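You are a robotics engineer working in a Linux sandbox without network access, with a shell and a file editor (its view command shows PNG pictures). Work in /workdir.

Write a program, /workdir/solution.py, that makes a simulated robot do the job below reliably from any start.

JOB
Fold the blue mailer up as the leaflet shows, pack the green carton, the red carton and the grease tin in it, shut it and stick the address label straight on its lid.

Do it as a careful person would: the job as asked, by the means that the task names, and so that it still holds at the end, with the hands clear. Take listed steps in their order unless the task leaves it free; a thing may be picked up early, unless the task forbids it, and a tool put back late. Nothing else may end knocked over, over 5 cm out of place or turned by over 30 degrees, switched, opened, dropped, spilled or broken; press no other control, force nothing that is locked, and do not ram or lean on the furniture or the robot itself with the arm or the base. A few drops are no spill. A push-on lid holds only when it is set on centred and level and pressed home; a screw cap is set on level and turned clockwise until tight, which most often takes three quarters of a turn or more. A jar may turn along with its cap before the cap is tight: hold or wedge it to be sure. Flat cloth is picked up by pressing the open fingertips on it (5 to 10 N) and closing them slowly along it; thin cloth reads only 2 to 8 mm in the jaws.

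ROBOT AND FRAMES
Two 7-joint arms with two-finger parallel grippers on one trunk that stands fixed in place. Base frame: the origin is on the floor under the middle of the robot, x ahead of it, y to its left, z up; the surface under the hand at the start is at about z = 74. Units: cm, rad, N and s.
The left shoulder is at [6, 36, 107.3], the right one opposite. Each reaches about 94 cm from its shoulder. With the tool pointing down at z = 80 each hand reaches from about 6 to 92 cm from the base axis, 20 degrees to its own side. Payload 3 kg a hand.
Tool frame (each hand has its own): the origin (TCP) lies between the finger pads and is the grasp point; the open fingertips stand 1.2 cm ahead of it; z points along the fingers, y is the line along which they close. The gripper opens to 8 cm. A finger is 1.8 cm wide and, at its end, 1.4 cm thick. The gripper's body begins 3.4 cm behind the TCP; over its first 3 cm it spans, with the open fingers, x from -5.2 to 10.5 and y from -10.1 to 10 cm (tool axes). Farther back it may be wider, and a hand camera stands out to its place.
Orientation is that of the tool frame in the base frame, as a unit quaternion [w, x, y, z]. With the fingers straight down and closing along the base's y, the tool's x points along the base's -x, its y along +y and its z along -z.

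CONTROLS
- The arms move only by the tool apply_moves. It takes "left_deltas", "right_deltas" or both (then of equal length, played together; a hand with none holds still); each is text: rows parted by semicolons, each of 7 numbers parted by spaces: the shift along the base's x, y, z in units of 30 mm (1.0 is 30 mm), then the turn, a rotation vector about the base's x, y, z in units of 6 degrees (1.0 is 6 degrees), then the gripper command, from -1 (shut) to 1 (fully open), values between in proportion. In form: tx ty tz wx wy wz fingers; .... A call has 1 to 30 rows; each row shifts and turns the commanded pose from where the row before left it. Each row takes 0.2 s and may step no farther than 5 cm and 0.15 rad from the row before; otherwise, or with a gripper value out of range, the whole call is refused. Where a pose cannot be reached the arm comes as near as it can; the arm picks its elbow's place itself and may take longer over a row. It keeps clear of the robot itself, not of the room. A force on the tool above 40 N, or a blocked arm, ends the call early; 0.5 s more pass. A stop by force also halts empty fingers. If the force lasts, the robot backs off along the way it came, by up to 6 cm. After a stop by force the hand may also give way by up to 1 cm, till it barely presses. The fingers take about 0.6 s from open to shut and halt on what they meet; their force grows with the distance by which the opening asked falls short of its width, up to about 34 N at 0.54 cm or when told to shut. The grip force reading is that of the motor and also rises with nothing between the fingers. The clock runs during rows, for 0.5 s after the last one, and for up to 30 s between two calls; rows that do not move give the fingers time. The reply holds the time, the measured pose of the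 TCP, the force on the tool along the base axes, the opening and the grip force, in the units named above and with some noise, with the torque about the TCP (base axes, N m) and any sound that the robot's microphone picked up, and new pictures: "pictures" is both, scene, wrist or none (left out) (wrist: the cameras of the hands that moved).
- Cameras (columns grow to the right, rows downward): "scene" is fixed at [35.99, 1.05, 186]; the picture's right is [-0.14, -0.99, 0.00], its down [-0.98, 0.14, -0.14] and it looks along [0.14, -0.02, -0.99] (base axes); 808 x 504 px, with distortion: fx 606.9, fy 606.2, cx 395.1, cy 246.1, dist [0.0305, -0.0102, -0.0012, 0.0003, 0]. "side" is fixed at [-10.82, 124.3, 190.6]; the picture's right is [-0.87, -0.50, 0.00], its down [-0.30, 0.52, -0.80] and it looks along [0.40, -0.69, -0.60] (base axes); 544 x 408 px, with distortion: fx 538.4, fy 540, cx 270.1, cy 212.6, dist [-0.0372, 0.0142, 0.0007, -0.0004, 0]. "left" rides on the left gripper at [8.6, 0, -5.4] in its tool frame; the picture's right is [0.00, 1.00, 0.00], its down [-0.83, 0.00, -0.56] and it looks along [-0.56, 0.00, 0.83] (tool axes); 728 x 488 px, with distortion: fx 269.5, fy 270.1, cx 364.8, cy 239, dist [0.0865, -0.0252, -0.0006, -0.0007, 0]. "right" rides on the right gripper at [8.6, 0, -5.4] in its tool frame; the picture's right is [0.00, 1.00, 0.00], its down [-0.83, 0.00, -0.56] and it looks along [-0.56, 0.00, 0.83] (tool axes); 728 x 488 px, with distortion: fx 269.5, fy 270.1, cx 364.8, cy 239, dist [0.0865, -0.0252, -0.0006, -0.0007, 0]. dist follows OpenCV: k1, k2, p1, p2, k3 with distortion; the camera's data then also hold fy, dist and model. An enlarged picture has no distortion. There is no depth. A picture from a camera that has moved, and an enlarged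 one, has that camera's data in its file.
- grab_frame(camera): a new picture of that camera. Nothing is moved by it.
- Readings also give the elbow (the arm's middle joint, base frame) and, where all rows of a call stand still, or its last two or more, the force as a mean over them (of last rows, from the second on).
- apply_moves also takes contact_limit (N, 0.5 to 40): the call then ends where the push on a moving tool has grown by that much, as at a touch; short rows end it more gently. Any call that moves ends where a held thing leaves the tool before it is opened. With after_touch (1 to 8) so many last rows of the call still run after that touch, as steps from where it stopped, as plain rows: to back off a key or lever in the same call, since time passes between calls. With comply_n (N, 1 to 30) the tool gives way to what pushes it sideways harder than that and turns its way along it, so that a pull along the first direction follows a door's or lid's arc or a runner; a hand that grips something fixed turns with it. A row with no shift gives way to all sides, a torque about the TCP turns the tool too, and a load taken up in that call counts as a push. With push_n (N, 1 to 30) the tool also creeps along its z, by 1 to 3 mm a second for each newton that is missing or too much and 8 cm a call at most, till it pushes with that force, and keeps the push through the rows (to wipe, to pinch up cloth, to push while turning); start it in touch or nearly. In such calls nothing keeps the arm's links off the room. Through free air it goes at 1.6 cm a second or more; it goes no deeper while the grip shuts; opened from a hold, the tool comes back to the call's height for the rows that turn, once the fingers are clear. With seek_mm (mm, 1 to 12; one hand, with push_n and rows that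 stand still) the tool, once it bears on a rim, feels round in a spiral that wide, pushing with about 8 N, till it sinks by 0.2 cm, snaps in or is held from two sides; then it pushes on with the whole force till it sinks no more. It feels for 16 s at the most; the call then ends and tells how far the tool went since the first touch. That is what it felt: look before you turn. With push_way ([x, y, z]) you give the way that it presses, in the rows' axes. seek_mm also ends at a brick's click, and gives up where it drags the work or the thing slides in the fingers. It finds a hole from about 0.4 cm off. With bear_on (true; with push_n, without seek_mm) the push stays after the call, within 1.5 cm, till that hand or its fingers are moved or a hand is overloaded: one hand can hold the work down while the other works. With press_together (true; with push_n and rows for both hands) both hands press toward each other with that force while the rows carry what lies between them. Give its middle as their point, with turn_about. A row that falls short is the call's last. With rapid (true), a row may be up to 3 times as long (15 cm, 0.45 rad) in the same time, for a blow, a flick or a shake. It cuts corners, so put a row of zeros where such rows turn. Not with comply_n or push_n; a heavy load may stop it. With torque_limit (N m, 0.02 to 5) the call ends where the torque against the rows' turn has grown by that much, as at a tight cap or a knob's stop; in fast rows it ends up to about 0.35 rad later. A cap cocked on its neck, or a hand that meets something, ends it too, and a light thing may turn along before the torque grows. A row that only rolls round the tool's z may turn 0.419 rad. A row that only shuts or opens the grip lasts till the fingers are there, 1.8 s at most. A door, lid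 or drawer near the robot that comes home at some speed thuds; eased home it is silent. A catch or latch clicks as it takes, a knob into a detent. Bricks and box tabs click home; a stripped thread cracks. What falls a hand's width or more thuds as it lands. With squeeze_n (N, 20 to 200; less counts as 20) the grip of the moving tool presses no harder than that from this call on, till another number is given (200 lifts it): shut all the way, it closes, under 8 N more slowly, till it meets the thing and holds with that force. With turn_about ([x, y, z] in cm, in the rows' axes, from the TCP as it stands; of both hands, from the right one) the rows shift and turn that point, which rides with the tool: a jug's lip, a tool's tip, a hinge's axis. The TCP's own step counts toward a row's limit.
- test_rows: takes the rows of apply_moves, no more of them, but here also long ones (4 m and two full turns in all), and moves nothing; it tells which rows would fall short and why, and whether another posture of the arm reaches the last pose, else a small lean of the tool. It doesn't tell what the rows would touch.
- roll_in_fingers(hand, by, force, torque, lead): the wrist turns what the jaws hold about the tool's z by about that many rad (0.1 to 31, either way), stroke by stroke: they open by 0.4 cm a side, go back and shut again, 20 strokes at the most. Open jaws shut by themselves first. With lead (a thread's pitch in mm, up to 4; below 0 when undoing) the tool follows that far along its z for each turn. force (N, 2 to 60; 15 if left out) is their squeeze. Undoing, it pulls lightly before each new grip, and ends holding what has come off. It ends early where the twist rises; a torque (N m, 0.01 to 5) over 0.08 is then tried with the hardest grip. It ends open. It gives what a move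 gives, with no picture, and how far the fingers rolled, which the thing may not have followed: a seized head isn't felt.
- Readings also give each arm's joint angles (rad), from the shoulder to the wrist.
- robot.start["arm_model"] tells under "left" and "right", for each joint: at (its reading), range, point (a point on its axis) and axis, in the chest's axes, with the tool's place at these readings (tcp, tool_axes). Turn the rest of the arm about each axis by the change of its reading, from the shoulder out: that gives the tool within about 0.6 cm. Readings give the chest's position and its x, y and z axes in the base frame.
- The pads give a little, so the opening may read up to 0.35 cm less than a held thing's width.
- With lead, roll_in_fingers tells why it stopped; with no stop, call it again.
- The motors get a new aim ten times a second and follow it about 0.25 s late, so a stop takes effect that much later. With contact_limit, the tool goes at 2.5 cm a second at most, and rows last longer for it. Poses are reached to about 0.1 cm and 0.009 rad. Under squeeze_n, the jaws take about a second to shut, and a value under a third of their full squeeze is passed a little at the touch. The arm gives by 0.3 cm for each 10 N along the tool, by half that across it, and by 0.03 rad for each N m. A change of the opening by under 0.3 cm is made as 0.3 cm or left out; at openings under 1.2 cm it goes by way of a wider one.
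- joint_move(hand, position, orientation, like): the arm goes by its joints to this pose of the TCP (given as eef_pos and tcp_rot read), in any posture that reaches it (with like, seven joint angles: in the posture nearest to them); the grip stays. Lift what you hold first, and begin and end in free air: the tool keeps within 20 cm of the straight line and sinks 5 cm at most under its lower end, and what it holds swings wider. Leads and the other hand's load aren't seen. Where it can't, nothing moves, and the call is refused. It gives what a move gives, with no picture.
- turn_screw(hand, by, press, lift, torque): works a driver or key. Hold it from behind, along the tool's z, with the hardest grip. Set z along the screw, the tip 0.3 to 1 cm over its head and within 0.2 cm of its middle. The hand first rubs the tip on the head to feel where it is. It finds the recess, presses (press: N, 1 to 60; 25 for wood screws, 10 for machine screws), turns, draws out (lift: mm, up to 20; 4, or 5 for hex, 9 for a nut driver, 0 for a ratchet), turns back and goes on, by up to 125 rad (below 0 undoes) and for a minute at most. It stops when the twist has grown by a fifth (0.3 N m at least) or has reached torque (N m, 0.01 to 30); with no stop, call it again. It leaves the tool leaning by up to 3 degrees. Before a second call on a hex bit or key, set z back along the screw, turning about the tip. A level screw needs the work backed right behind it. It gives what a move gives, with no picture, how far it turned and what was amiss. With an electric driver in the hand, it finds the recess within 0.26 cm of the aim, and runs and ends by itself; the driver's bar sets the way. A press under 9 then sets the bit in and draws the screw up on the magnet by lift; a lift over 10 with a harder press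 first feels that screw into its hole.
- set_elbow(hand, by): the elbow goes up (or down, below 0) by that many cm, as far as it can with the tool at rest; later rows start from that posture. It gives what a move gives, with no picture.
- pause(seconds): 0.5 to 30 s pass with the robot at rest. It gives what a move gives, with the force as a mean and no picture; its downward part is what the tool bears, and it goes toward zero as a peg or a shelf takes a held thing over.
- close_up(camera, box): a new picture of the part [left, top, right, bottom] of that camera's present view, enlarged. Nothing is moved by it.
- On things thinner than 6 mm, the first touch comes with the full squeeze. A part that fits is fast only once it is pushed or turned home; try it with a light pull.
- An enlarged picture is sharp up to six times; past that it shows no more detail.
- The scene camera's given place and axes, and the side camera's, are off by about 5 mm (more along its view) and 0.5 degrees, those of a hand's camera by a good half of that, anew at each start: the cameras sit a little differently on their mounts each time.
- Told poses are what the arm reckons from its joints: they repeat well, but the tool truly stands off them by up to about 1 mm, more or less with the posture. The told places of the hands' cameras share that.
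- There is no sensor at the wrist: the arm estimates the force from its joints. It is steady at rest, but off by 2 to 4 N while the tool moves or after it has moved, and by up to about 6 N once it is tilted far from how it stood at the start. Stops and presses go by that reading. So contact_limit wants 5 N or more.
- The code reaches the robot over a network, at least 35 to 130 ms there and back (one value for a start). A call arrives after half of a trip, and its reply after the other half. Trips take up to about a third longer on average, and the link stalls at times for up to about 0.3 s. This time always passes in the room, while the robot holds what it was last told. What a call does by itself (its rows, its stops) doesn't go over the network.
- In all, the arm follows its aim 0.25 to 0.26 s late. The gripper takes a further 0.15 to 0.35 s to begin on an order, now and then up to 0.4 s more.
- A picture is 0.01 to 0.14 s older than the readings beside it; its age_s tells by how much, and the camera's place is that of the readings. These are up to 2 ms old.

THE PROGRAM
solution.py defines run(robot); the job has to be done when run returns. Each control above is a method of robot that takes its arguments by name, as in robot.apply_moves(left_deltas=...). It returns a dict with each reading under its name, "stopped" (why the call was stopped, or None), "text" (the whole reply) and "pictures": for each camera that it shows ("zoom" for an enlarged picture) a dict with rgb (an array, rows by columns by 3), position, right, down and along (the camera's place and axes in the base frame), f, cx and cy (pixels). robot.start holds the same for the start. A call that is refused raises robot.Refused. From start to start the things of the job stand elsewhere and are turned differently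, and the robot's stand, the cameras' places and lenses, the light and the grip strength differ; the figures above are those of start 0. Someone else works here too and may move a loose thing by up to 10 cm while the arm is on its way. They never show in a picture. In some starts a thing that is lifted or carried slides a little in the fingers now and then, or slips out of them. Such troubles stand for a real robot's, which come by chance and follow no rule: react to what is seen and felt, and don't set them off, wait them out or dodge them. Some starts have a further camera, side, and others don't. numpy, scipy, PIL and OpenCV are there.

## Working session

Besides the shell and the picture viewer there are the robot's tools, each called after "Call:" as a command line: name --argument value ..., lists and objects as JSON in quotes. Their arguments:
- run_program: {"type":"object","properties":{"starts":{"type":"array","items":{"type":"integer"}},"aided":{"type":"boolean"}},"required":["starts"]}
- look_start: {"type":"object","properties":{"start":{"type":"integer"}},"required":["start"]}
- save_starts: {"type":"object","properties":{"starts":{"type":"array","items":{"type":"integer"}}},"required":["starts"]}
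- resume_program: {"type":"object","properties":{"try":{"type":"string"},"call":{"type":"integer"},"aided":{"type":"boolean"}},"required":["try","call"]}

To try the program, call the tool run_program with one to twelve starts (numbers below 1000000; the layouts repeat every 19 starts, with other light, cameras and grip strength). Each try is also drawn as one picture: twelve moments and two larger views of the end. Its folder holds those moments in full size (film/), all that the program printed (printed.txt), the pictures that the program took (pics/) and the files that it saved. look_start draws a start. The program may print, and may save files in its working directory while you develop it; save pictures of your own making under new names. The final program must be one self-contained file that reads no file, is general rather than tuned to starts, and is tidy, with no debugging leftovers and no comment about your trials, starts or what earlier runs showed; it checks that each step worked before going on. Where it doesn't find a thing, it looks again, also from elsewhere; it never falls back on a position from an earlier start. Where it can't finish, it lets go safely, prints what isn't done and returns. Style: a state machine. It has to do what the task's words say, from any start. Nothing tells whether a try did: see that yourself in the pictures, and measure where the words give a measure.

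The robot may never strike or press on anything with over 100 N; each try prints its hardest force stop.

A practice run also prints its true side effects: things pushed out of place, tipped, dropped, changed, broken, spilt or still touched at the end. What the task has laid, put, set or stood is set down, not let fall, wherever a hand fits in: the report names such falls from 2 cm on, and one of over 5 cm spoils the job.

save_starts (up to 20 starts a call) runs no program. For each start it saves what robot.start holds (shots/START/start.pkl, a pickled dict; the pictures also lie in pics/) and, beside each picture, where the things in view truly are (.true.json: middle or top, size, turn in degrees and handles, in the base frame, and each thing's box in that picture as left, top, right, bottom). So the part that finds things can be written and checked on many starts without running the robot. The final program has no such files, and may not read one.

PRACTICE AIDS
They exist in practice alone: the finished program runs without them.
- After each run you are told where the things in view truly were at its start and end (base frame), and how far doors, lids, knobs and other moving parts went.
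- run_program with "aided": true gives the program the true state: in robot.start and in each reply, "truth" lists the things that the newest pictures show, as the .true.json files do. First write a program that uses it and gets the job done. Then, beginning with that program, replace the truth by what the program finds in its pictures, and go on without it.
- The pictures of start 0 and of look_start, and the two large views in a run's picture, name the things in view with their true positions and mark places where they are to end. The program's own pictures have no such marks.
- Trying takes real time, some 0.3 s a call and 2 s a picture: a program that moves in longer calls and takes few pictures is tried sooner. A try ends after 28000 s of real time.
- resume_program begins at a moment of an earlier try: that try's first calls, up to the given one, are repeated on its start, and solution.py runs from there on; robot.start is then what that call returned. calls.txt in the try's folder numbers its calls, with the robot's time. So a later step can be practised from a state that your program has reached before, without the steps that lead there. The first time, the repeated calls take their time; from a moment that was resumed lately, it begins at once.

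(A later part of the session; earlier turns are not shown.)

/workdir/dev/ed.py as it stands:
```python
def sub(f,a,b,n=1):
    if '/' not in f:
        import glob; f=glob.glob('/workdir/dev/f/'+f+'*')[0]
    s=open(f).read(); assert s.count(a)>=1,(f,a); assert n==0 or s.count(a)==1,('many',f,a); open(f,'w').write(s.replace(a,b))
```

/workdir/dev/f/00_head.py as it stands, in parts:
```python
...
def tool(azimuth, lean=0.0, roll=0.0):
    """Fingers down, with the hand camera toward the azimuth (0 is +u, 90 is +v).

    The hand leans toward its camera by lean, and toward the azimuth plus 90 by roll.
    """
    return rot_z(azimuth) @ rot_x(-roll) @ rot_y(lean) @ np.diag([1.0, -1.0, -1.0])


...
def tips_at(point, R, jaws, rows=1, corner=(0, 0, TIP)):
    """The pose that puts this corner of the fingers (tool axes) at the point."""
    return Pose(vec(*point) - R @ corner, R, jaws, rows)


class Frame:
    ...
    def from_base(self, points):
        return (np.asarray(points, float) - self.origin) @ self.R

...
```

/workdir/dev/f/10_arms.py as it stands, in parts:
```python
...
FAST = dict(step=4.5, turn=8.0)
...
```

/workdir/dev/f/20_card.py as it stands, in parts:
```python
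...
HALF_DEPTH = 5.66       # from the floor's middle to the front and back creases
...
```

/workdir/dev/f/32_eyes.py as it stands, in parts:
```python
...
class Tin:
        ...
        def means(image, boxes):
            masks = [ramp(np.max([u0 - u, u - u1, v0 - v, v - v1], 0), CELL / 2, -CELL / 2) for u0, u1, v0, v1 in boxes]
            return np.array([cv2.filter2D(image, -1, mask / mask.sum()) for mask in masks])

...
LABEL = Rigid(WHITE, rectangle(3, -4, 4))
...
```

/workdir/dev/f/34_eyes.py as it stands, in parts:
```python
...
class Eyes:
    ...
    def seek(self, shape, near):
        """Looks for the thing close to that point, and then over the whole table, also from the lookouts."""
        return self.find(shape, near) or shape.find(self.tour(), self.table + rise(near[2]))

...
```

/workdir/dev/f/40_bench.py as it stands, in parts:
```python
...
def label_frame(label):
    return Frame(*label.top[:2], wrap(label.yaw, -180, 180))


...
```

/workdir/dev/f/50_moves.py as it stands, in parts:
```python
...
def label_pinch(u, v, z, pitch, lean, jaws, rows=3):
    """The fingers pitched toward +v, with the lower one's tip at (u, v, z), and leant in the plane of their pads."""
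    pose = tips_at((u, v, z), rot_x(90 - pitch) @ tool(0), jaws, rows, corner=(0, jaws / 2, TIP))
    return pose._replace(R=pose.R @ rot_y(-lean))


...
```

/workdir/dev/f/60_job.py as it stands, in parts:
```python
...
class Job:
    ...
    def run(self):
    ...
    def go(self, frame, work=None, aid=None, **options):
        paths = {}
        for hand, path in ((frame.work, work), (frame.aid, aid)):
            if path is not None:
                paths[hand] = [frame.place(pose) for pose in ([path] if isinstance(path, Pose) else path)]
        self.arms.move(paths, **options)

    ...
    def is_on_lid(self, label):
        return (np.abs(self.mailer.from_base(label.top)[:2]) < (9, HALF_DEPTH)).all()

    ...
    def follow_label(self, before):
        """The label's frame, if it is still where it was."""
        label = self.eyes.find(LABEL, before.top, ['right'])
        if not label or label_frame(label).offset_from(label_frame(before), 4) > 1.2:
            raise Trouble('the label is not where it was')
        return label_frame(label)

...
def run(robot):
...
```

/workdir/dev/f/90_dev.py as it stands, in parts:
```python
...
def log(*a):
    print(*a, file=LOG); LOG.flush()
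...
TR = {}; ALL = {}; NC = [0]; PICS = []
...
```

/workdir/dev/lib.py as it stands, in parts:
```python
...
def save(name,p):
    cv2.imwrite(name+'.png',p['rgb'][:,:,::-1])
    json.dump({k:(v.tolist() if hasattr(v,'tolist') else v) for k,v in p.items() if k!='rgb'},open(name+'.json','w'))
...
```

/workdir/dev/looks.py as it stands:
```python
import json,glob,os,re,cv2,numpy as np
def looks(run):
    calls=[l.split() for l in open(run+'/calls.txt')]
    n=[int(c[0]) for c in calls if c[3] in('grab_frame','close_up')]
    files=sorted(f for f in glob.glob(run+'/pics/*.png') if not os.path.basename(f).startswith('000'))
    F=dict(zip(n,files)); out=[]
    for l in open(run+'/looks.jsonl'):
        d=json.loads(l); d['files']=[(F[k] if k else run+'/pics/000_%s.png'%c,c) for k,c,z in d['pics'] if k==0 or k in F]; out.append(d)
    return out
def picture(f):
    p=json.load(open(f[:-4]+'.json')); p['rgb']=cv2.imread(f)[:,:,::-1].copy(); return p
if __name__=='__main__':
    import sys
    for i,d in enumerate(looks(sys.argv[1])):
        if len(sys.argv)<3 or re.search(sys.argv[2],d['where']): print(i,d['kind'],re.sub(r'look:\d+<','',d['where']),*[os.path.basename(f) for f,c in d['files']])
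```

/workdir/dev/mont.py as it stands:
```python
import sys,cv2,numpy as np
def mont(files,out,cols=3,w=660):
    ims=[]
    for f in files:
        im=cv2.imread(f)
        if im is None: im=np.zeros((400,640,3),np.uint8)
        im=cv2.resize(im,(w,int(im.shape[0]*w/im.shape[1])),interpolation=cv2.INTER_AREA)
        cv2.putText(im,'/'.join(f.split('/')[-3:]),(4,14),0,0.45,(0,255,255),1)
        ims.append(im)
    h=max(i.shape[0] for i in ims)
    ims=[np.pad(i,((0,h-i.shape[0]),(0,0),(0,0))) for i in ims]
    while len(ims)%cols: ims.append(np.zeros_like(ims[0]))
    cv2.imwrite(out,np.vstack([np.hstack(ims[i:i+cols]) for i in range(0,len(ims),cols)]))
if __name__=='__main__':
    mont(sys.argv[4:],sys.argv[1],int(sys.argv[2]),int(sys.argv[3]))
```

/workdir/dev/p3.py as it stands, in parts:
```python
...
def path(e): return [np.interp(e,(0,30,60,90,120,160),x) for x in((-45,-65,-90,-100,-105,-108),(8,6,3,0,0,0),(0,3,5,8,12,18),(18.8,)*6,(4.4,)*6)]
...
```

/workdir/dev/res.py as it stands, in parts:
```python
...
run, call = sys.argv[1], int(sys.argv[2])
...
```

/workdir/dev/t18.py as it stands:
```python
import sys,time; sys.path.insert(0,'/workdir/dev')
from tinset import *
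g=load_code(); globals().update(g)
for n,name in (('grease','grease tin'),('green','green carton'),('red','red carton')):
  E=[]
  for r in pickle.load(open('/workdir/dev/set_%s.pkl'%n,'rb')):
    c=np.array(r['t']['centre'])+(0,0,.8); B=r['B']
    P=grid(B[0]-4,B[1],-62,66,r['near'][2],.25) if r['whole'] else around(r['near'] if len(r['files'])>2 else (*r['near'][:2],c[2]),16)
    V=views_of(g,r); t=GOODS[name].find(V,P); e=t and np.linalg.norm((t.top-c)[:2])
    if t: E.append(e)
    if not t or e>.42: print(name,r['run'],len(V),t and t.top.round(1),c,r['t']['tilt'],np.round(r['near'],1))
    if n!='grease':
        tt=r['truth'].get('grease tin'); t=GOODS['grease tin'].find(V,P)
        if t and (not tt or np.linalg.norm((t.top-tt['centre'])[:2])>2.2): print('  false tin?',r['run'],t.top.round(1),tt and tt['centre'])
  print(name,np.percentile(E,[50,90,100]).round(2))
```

```bash
cd /workdir; sed -n '/def take_label/,/def follow_label/p' dev/f_ctx11/60_job.py; cat dev/f/x3.py; grep -h 'HELD' runs/10[45]_*/log.txt | cut -c1-100; grep -c 'label is not in' runs/10[45]_*/log.txt | tr '\n' ' '
```

```text
    def take_label(self):
        """Pinches the label by the end that stands out from its feeder, and peels it off."""
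        self.expect()
        label = self.eyes.seek(LABEL, self.bench.label.top)
        if label and self.is_on_lid(label):
            return 'smooth_label'
        if not label or abs(label.top[2] - TABLE - FEEDER_TOP) > 1:
            raise Trouble('the label is not seen on its feeder')
        self.go(label_frame(label), tips_at((0, 4, 17), tool(0, -35), 3), **FAST)
        feeder = self.follow_label(label)
        self.go(feeder, [tips_at((0, 2, 16), rot_x(32) @ tool(0, -35), 3), label_pinch(0, -4.6, 11, 58, 3, 1),
                         label_pinch(0, -4.8, 8, 58, 3, 2), label_pinch(0, -4.5, 6.5, 58, 3, 2)], **FAST)
        self.follow_label(label)
        self.go(feeder, [label_pinch(0, v, z, 58, jaws, rows) for v, z, jaws, rows in (
            (-3.4, 6.5, 3, 4), (-3.2, 7.3, 2.2, 4), (-2.7, 8.1, 1.6, 4), (-2.2, 8.8, 1.3, 4))])
        self.go(feeder, label_pinch(0, -2.2, 8.8, 58, 0, 5))
        self.arms.confirm_hold('right', 'label', 0.012, 0.3)
        self.go(feeder, [label_pinch(0, -1.4, 11, 58, 0, 6), label_pinch(0, 2, 16, 58, 0, 8)])
        return 'stick_label'

    def follow_label(self, before):
_sv = Job.survey
def _s(self):
    from PIL import Image
    _sv(self)
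    F = label_frame(self.bench.label)
    self.go(F, aid=tips_at((-26, -1, 9), tool(180, 35), 8), **FAST)
    def pinch(v, z, jaws, rows): return label_pinch(0, v, z, 58, 0, jaws, rows)
    self.go(F, [tips_at((0, 4, 17), tool(0, -35), 3), label_pinch(0, 1, 16, 58, -35, 3, 1), pinch(-4.6, 11, 3, 1), pinch(-4.8, 8, 3, 2), pinch(-4.5, 6.5, 3, 2)], **FAST)
    for i, w in enumerate([pinch(-3.4, 6.5, 3, 4), pinch(-3.2, 7.3, 2.2, 4), pinch(-2.7, 8.1, 1.6, 4), pinch(-2.2, 8.8, 1.3, 4), pinch(-2.2, 8.8, 0, 5), pinch(-1.4, 11, 0, 6)]):
        self.go(F, w)
        v = self.eyes.view('left'); c = v.project(F.to_base((0, 0, 8)))
        r = self.arms.call('close_up', camera='left', box=[int(c[0] - 60), int(c[1] - 40), int(c[0] + 60), int(c[1] + 40)])
        Image.fromarray(r['pictures']['zoom']['rgb']).save(f'p{i}.png')
        t = TR.get('address label'); log('L', t and (F.from_base(t['centre']), t['tilt']))
    self.to_do = []; raise Halt
Job.survey = _s
PATIENCE = 1
      HELD [0.61 0.03 0.34 4.23] (array([0.04, 0.24, 4.11]), -91.0, 40)
      HELD [0.33 0.09 0.63 3.63] (array([0.12, 0.26, 4.11]), -90.0, 40)
      HELD [1.24 0.12 0.39 3.77] (array([0.11, 0.26, 4.11]), -90.0, 39)
      HELD [-0.12  0.09 -0.25  3.58] (array([0.05, 0.27, 3.35]), -89.0, 40)
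      HELD [-0.33  0.3   0.31  3.99] (array([0.19, 0.27, 4.06]), -90.0, 39)
      HELD [0.79 0.16 0.78 4.33] (array([0.16, 0.18, 4.47]), -87.0, 40)
      HELD [ 0.58 -0.03  0.44  3.95] (array([-0.  ,  0.29,  4.04]), -91.0, 40)
      HELD [ 0.49 -0.21 -0.47  3.15] (array([-0.11,  0.12,  3.22]), -90.0, 40)
      HELD [ 1.06  0.05 -0.24  3.54] (array([0.06, 0.28, 3.43]), -90.0, 40)
runs/104_start29/log.txt:0 runs/104_start32/log.txt:0 runs/104_start33/log.txt:0 runs/104_start34/log.txt:0 runs/105_start19/log.txt:0 runs/105_start21/log.txt:0 runs/105_start22/log.txt:0 runs/105_start25/log.txt:2 runs/105_start26/log.txt:0 runs/105_start35/log.txt:0 runs/105_start36/log.txt:0 runs/105_start37/log.txt:0 
```

```bash
cd /workdir; python3 - <<'E'
import sys; sys.path.insert(0,'dev')
from looks import *
R=[r for r in looks('runs/105_start25') if r['kind']=='find' and r['name']=='address label']
fs=[R[0]['files'][-3][0],R[2]['files'][-1][0],R[3]['files'][-3][0],R[6]['files'][-3][0]]
import subprocess
subprocess.run(['python3','dev/mont.py','v/m1.png','4','480',*fs])
print(R[0]['truth']['label feeder'],R[3]['truth']['label feeder'],R[0]['truth']['address label'])
E
```

```text
Traceback (most recent call last):
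  File "<stdin>", line 4, in <module>
IndexError: list index out of range
```

View /workdir/v/m1.png

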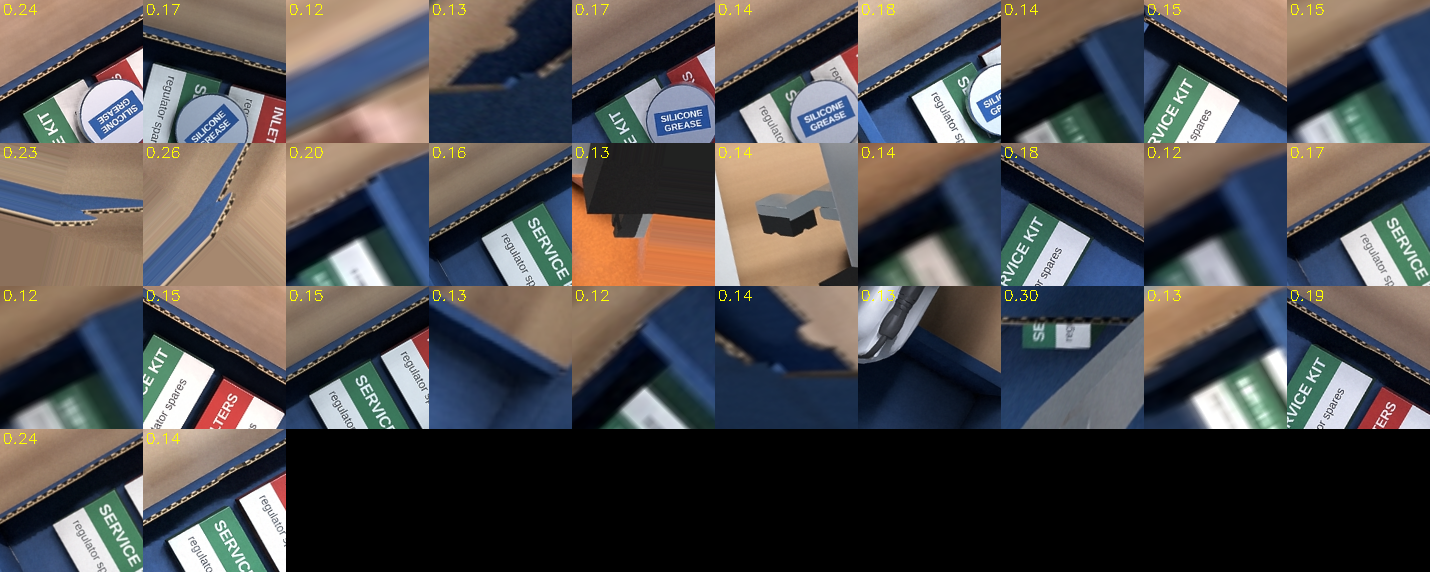

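```bash
cd /workdir; python3 - <<'E'
import sys; sys.path.insert(0,'dev')
from ed import sub
sub('32','''        faults = (np.ptp(lid, axis=0) - 0.15, -0.15 - lid.min(0), 2 * means(np.abs(green), whole)[0] - 0.2,
                  -0.8 - means(light, whole)[0])''','''        left, words, right = means(light, self.PATCH)
        faults = (np.ptp(lid, axis=0) - 0.15, -0.15 - lid.min(0), 2 * means(np.abs(green), whole)[0] - 0.2,
                  -0.8 - words, 0.08 + np.maximum(left, right) - words)''')
sub('32','''by a patch on its top that is bluer than the plain grey lid on all its sides.''','''by a patch with white words that is bluer than the plain grey lid on all its sides.''')
sub('60',"""        if (np.abs(self.mailer.from_base(self.places[name])[:2]) < (9, HALF_DEPTH)).all():""","""        if self.is_at_mailer(self.places[name]):""")
sub('60',"""            if not good:
                break
""","""            if not good or self.is_at_mailer(good.top):
                break
""")
sub('60',"""    def is_on_lid(self, label):
        return (np.abs(self.mailer.from_base(label.top)[:2]) < (9, HALF_DEPTH)).all()

""","")
sub('60',"""    def tick_off(self, part):""","""    def is_at_mailer(self, point):
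        return (np.abs(self.mailer.from_base(point)[:2]) < (9, HALF_DEPTH)).all()

    def tick_off(self, part):""")
sub('60',"if label and self.is_on_lid(label):","if label and self.is_at_mailer(label.top):")
sub('60',"not self.is_on_lid(label):","not self.is_at_mailer(label.top):")
E
sed -i "s/for n,name in (('grease','grease tin'),('green','green carton'),('red','red carton')):/for n,name in (('grease','grease tin'),('red','red carton')):/; s/if not t or e>.42:/if n=='grease' and (not t or e>.42):/" dev/t18.py; python3 dev/t18.py
cat > dev/c2.py <<'E'
def custom(job):
    from PIL import Image
    label = job.eyes.seek(LABEL, job.bench.label.top)
    def pinch(v, z, jaws, rows): return label_pinch(0, v, z, 58, 0, jaws, rows)
    job.go(label_frame(label), tips_at((0, 4, 17), tool(0, -35), 3), **FAST)
    F = job.follow_label(label)
    job.go(F, [label_pinch(0, 1, 16, 58, -35, 3, 1), pinch(-4.6, 11, 3, 1)], **FAST)
    for i, w in enumerate([[pinch(-4.8, 8, 3, 2), pinch(-4.5, 6.3, 3.2, 2)], pinch(-3.5, 6.3, 3.2, 4), pinch(-3.3, 7.2, 2.4, 4), pinch(-2.75, 8.1, 1.6, 4), pinch(-2.05, 8.75, 1.3, 4), pinch(-2.05, 8.75, 0, 5)]):
        job.go(F, w)
        r = job.arms.call('close_up', camera='right', box=[244, 250, 484, 410])
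        Image.fromarray(r['pictures']['zoom']['rgb']).save(f'p{i}.png')
        t = TR.get('address label'); log('L', t and (F.from_base(t['centre']), t['tilt']))
    job.to_do = []
E
python3 dev/res.py runs/105_start25 375 dev/c2.py
```

```text
grease tin 096_start23 2 [63.8 32.1 76.4] [64.2 32.  76.4] 0 [64.  31.9 76.5]
grease tin 105_start21 3 None [49.3 18.7 75.6] 0 [66.7 26.2 76.5]
grease tin 105_start25 3 [57.2  0.2 76.5] [56.7  0.1 77.5] 0 [56.7 -0.  76.5]
grease tin [0.17 0.31 0.48]
red carton [0.11 1.55 2.59]
take_label 375 [57.44, 0.09, -86.82]
```

Call:
resume_program --try "runs/105_start25" --call 375 --aided true

```text
start 25: the program ran to its end; ended at 710 s after 21 calls; force stops 0; side effects: order label is still touched; picture: runs/106_start25/film.png
truly, at the start (base frame, cm): blue mailer middle [56.3, 16.5, 74.1], turned -111.0 degrees; green carton middle [83.4, 45.8, 75.6], turned -93.0 degrees; blue mailer inside top [56.7, 16.4, 74.3], turned -111.0 degrees; red carton middle [75.6, 46.2, 75.6], turned -93.0 degrees; grease tin middle [68.0, 46.6, 75.6], turned -93.0 degrees; address label middle [63.2, -23.8, 81.5], turned -121.0 degrees; blue mailer left front ear middle [52.3, 30.9, 74.1], turned to -0.0 degrees (shut 90.0, open 0.0); blue mailer right inner wall middle [48.9, -2.9, 74.1], turned to 0.0 degrees (shut 90.0, open 0.0); blue mailer right wall top middle [50.2, 0.6, 74.1], turned to 0.0 degrees (shut 90.0, open 0.0); blue mailer left inner wall middle [63.8, 35.9, 74.1], turned to 0.0 degrees (shut 90.0, open 0.0); blue mailer right outer wall middle [51.6, 4.1, 74.1], turned to -0.0 degrees (shut 90.0, open 0.0); blue mailer left wall top middle [62.5, 32.4, 74.1], turned to 0.0 degrees (shut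 90.0, open 0.0); blue mailer left outer wall middle [61.1, 28.9, 74.1], turned to -0.0 degrees (shut 90.0, open 0.0); blue mailer right back ear middle [60.4, 2.1, 74.1], turned to 0.0 degrees (shut 90.0, open 0.0); blue mailer front wall middle [47.9, 19.8, 74.1], turned to 0.0 degrees (shut 90.0, open 0.0); blue mailer right front ear middle [43.7, 8.5, 74.1], turned to -0.0 degrees (shut 90.0, open 0.0)
truly, at the end (base frame, cm): blue mailer middle [57.4, 0.2, 74.1], turned -87.0 degrees; green carton middle [58.1, -2.8, 75.1], turned 3.0 degrees; blue mailer inside top [57.8, 0.2, 74.3], turned -87.0 degrees; red carton middle [58.0, 3.2, 75.1], turned 3.0 degrees; grease tin middle [57.8, 0.2, 76.7], turned 115.0 degrees; address label middle [63.8, -24.0, 82.7], turned -120.0 degrees; label feeder middle [66.8, -26.0, 77.7], turned -121.0 degrees; blue mailer right wall top middle [57.9, -9.3, 81.1], turned to 82.5 degrees (shut 90.0, open 0.0); blue mailer right outer wall middle [57.9, -9.7, 77.6], turned to 89.6 degrees (shut 90.0, open 0.0); blue mailer right back ear middle [61.0, -9.2, 77.4], turned to 89.5 degrees (shut 90.0, open 0.0); blue mailer right inner wall middle [57.9, -9.0, 77.7], turned to 96.8 degrees (shut 90.0, open 0.0); blue mailer right lid wing middle [58.0, -8.4, 78.3], turned to 91.6 degrees (shut 90.0, open 0.0); blue mailer right front ear middle [54.8, -9.5, 77.5], turned to 89.5 degrees (shut 90.0, open 0.0); blue mailer lid middle [57.5, 0.2, 80.8], turned to 91.5 degrees (shut 90.0, open 0.0); blue mailer back wall middle [63.0, 0.5, 77.6], turned to 90.9 degrees (shut 90.0, open 0.0); blue mailer tuck flap middle [52.1, -0.1, 77.5], turned to 88.1 degrees (shut 90.0, open 0.0)
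truly, parts that move: blue mailer left front ear turns from 90 (shut) to 0 (open) degrees: -0 at the start, -23.9 to 132.1 on the way, 89.5 at the end; blue mailer right inner wall turns from 90 (shut) to 0 (open) degrees: 0 at the start, 0 to 104.3 on the way, 96.8 at the end; blue mailer right wall top turns from 90 (shut) to 0 (open) degrees: 0 at the start, 0 to 89.5 on the way, 82.5 at the end; blue mailer left inner wall turns from 90 (shut) to 0 (open) degrees: 0 at the start, 0 to 110.7 on the way, 97.9 at the end; blue mailer right outer wall turns from 90 (shut) to 0 (open) degrees: -0 at the start, -0 to 90.3 on the way, 89.6 at the end; blue mailer left wall top turns from 90 (shut) to 0 (open) degrees: 0 at the start, -0.5 to 91.6 on the way, 81.4 at the end; blue mailer left outer wall turns from 90 (shut) to 0 (open) degrees: -0 at the start, -0 to 90.4 on the way, 89.7 at the end; blue mailer right back ear turns from 90 (shut) to 0 (open) degrees: 0 at the start, -1.2 to 146 on the way, 89.5 at the end
```

```bash
cd /workdir; ls runs/106_start25; grep '^L' runs/106_start25/log.txt | head -30; cat dev/c2.py
```

```text
calls.txt
film
film.png
log.txt
looks.jsonl
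p0.png
p1.png
p2.png
p3.png
p4.png
p5.png
pics
printed.txt
rows.jsonl
solution.py
L (array([0.17, 0.09, 7.5 ]), 0)
L (array([0.17, 0.09, 7.5 ]), 0)
L (array([0.17, 0.09, 7.9 ]), 0)
L (array([0.08, 0.62, 8.4 ]), 12)
L (array([0.08, 1.2 , 8.7 ]), 17)
L (array([0.03, 0.7 , 8.7 ]), 1)
def custom(job):
    from PIL import Image
    label = job.eyes.seek(LABEL, job.bench.label.top)
    def pinch(v, z, jaws, rows): return label_pinch(0, v, z, 58, 0, jaws, rows)
    job.go(label_frame(label), tips_at((0, 4, 17), tool(0, -35), 3), **FAST)
    F = job.follow_label(label)
    job.go(F, [label_pinch(0, 1, 16, 58, -35, 3, 1), pinch(-4.6, 11, 3, 1)], **FAST)
    for i, w in enumerate([[pinch(-4.8, 8, 3, 2), pinch(-4.5, 6.3, 3.2, 2)], pinch(-3.5, 6.3, 3.2, 4), pinch(-3.3, 7.2, 2.4, 4), pinch(-2.75, 8.1, 1.6, 4), pinch(-2.05, 8.75, 1.3, 4), pinch(-2.05, 8.75, 0, 5)]):
        job.go(F, w)
        r = job.arms.call('close_up', camera='right', box=[244, 250, 484, 410])
        Image.fromarray(r['pictures']['zoom']['rgb']).save(f'p{i}.png')
        t = TR.get('address label'); log('L', t and (F.from_base(t['centre']), t['tilt']))
    job.to_do = []
```

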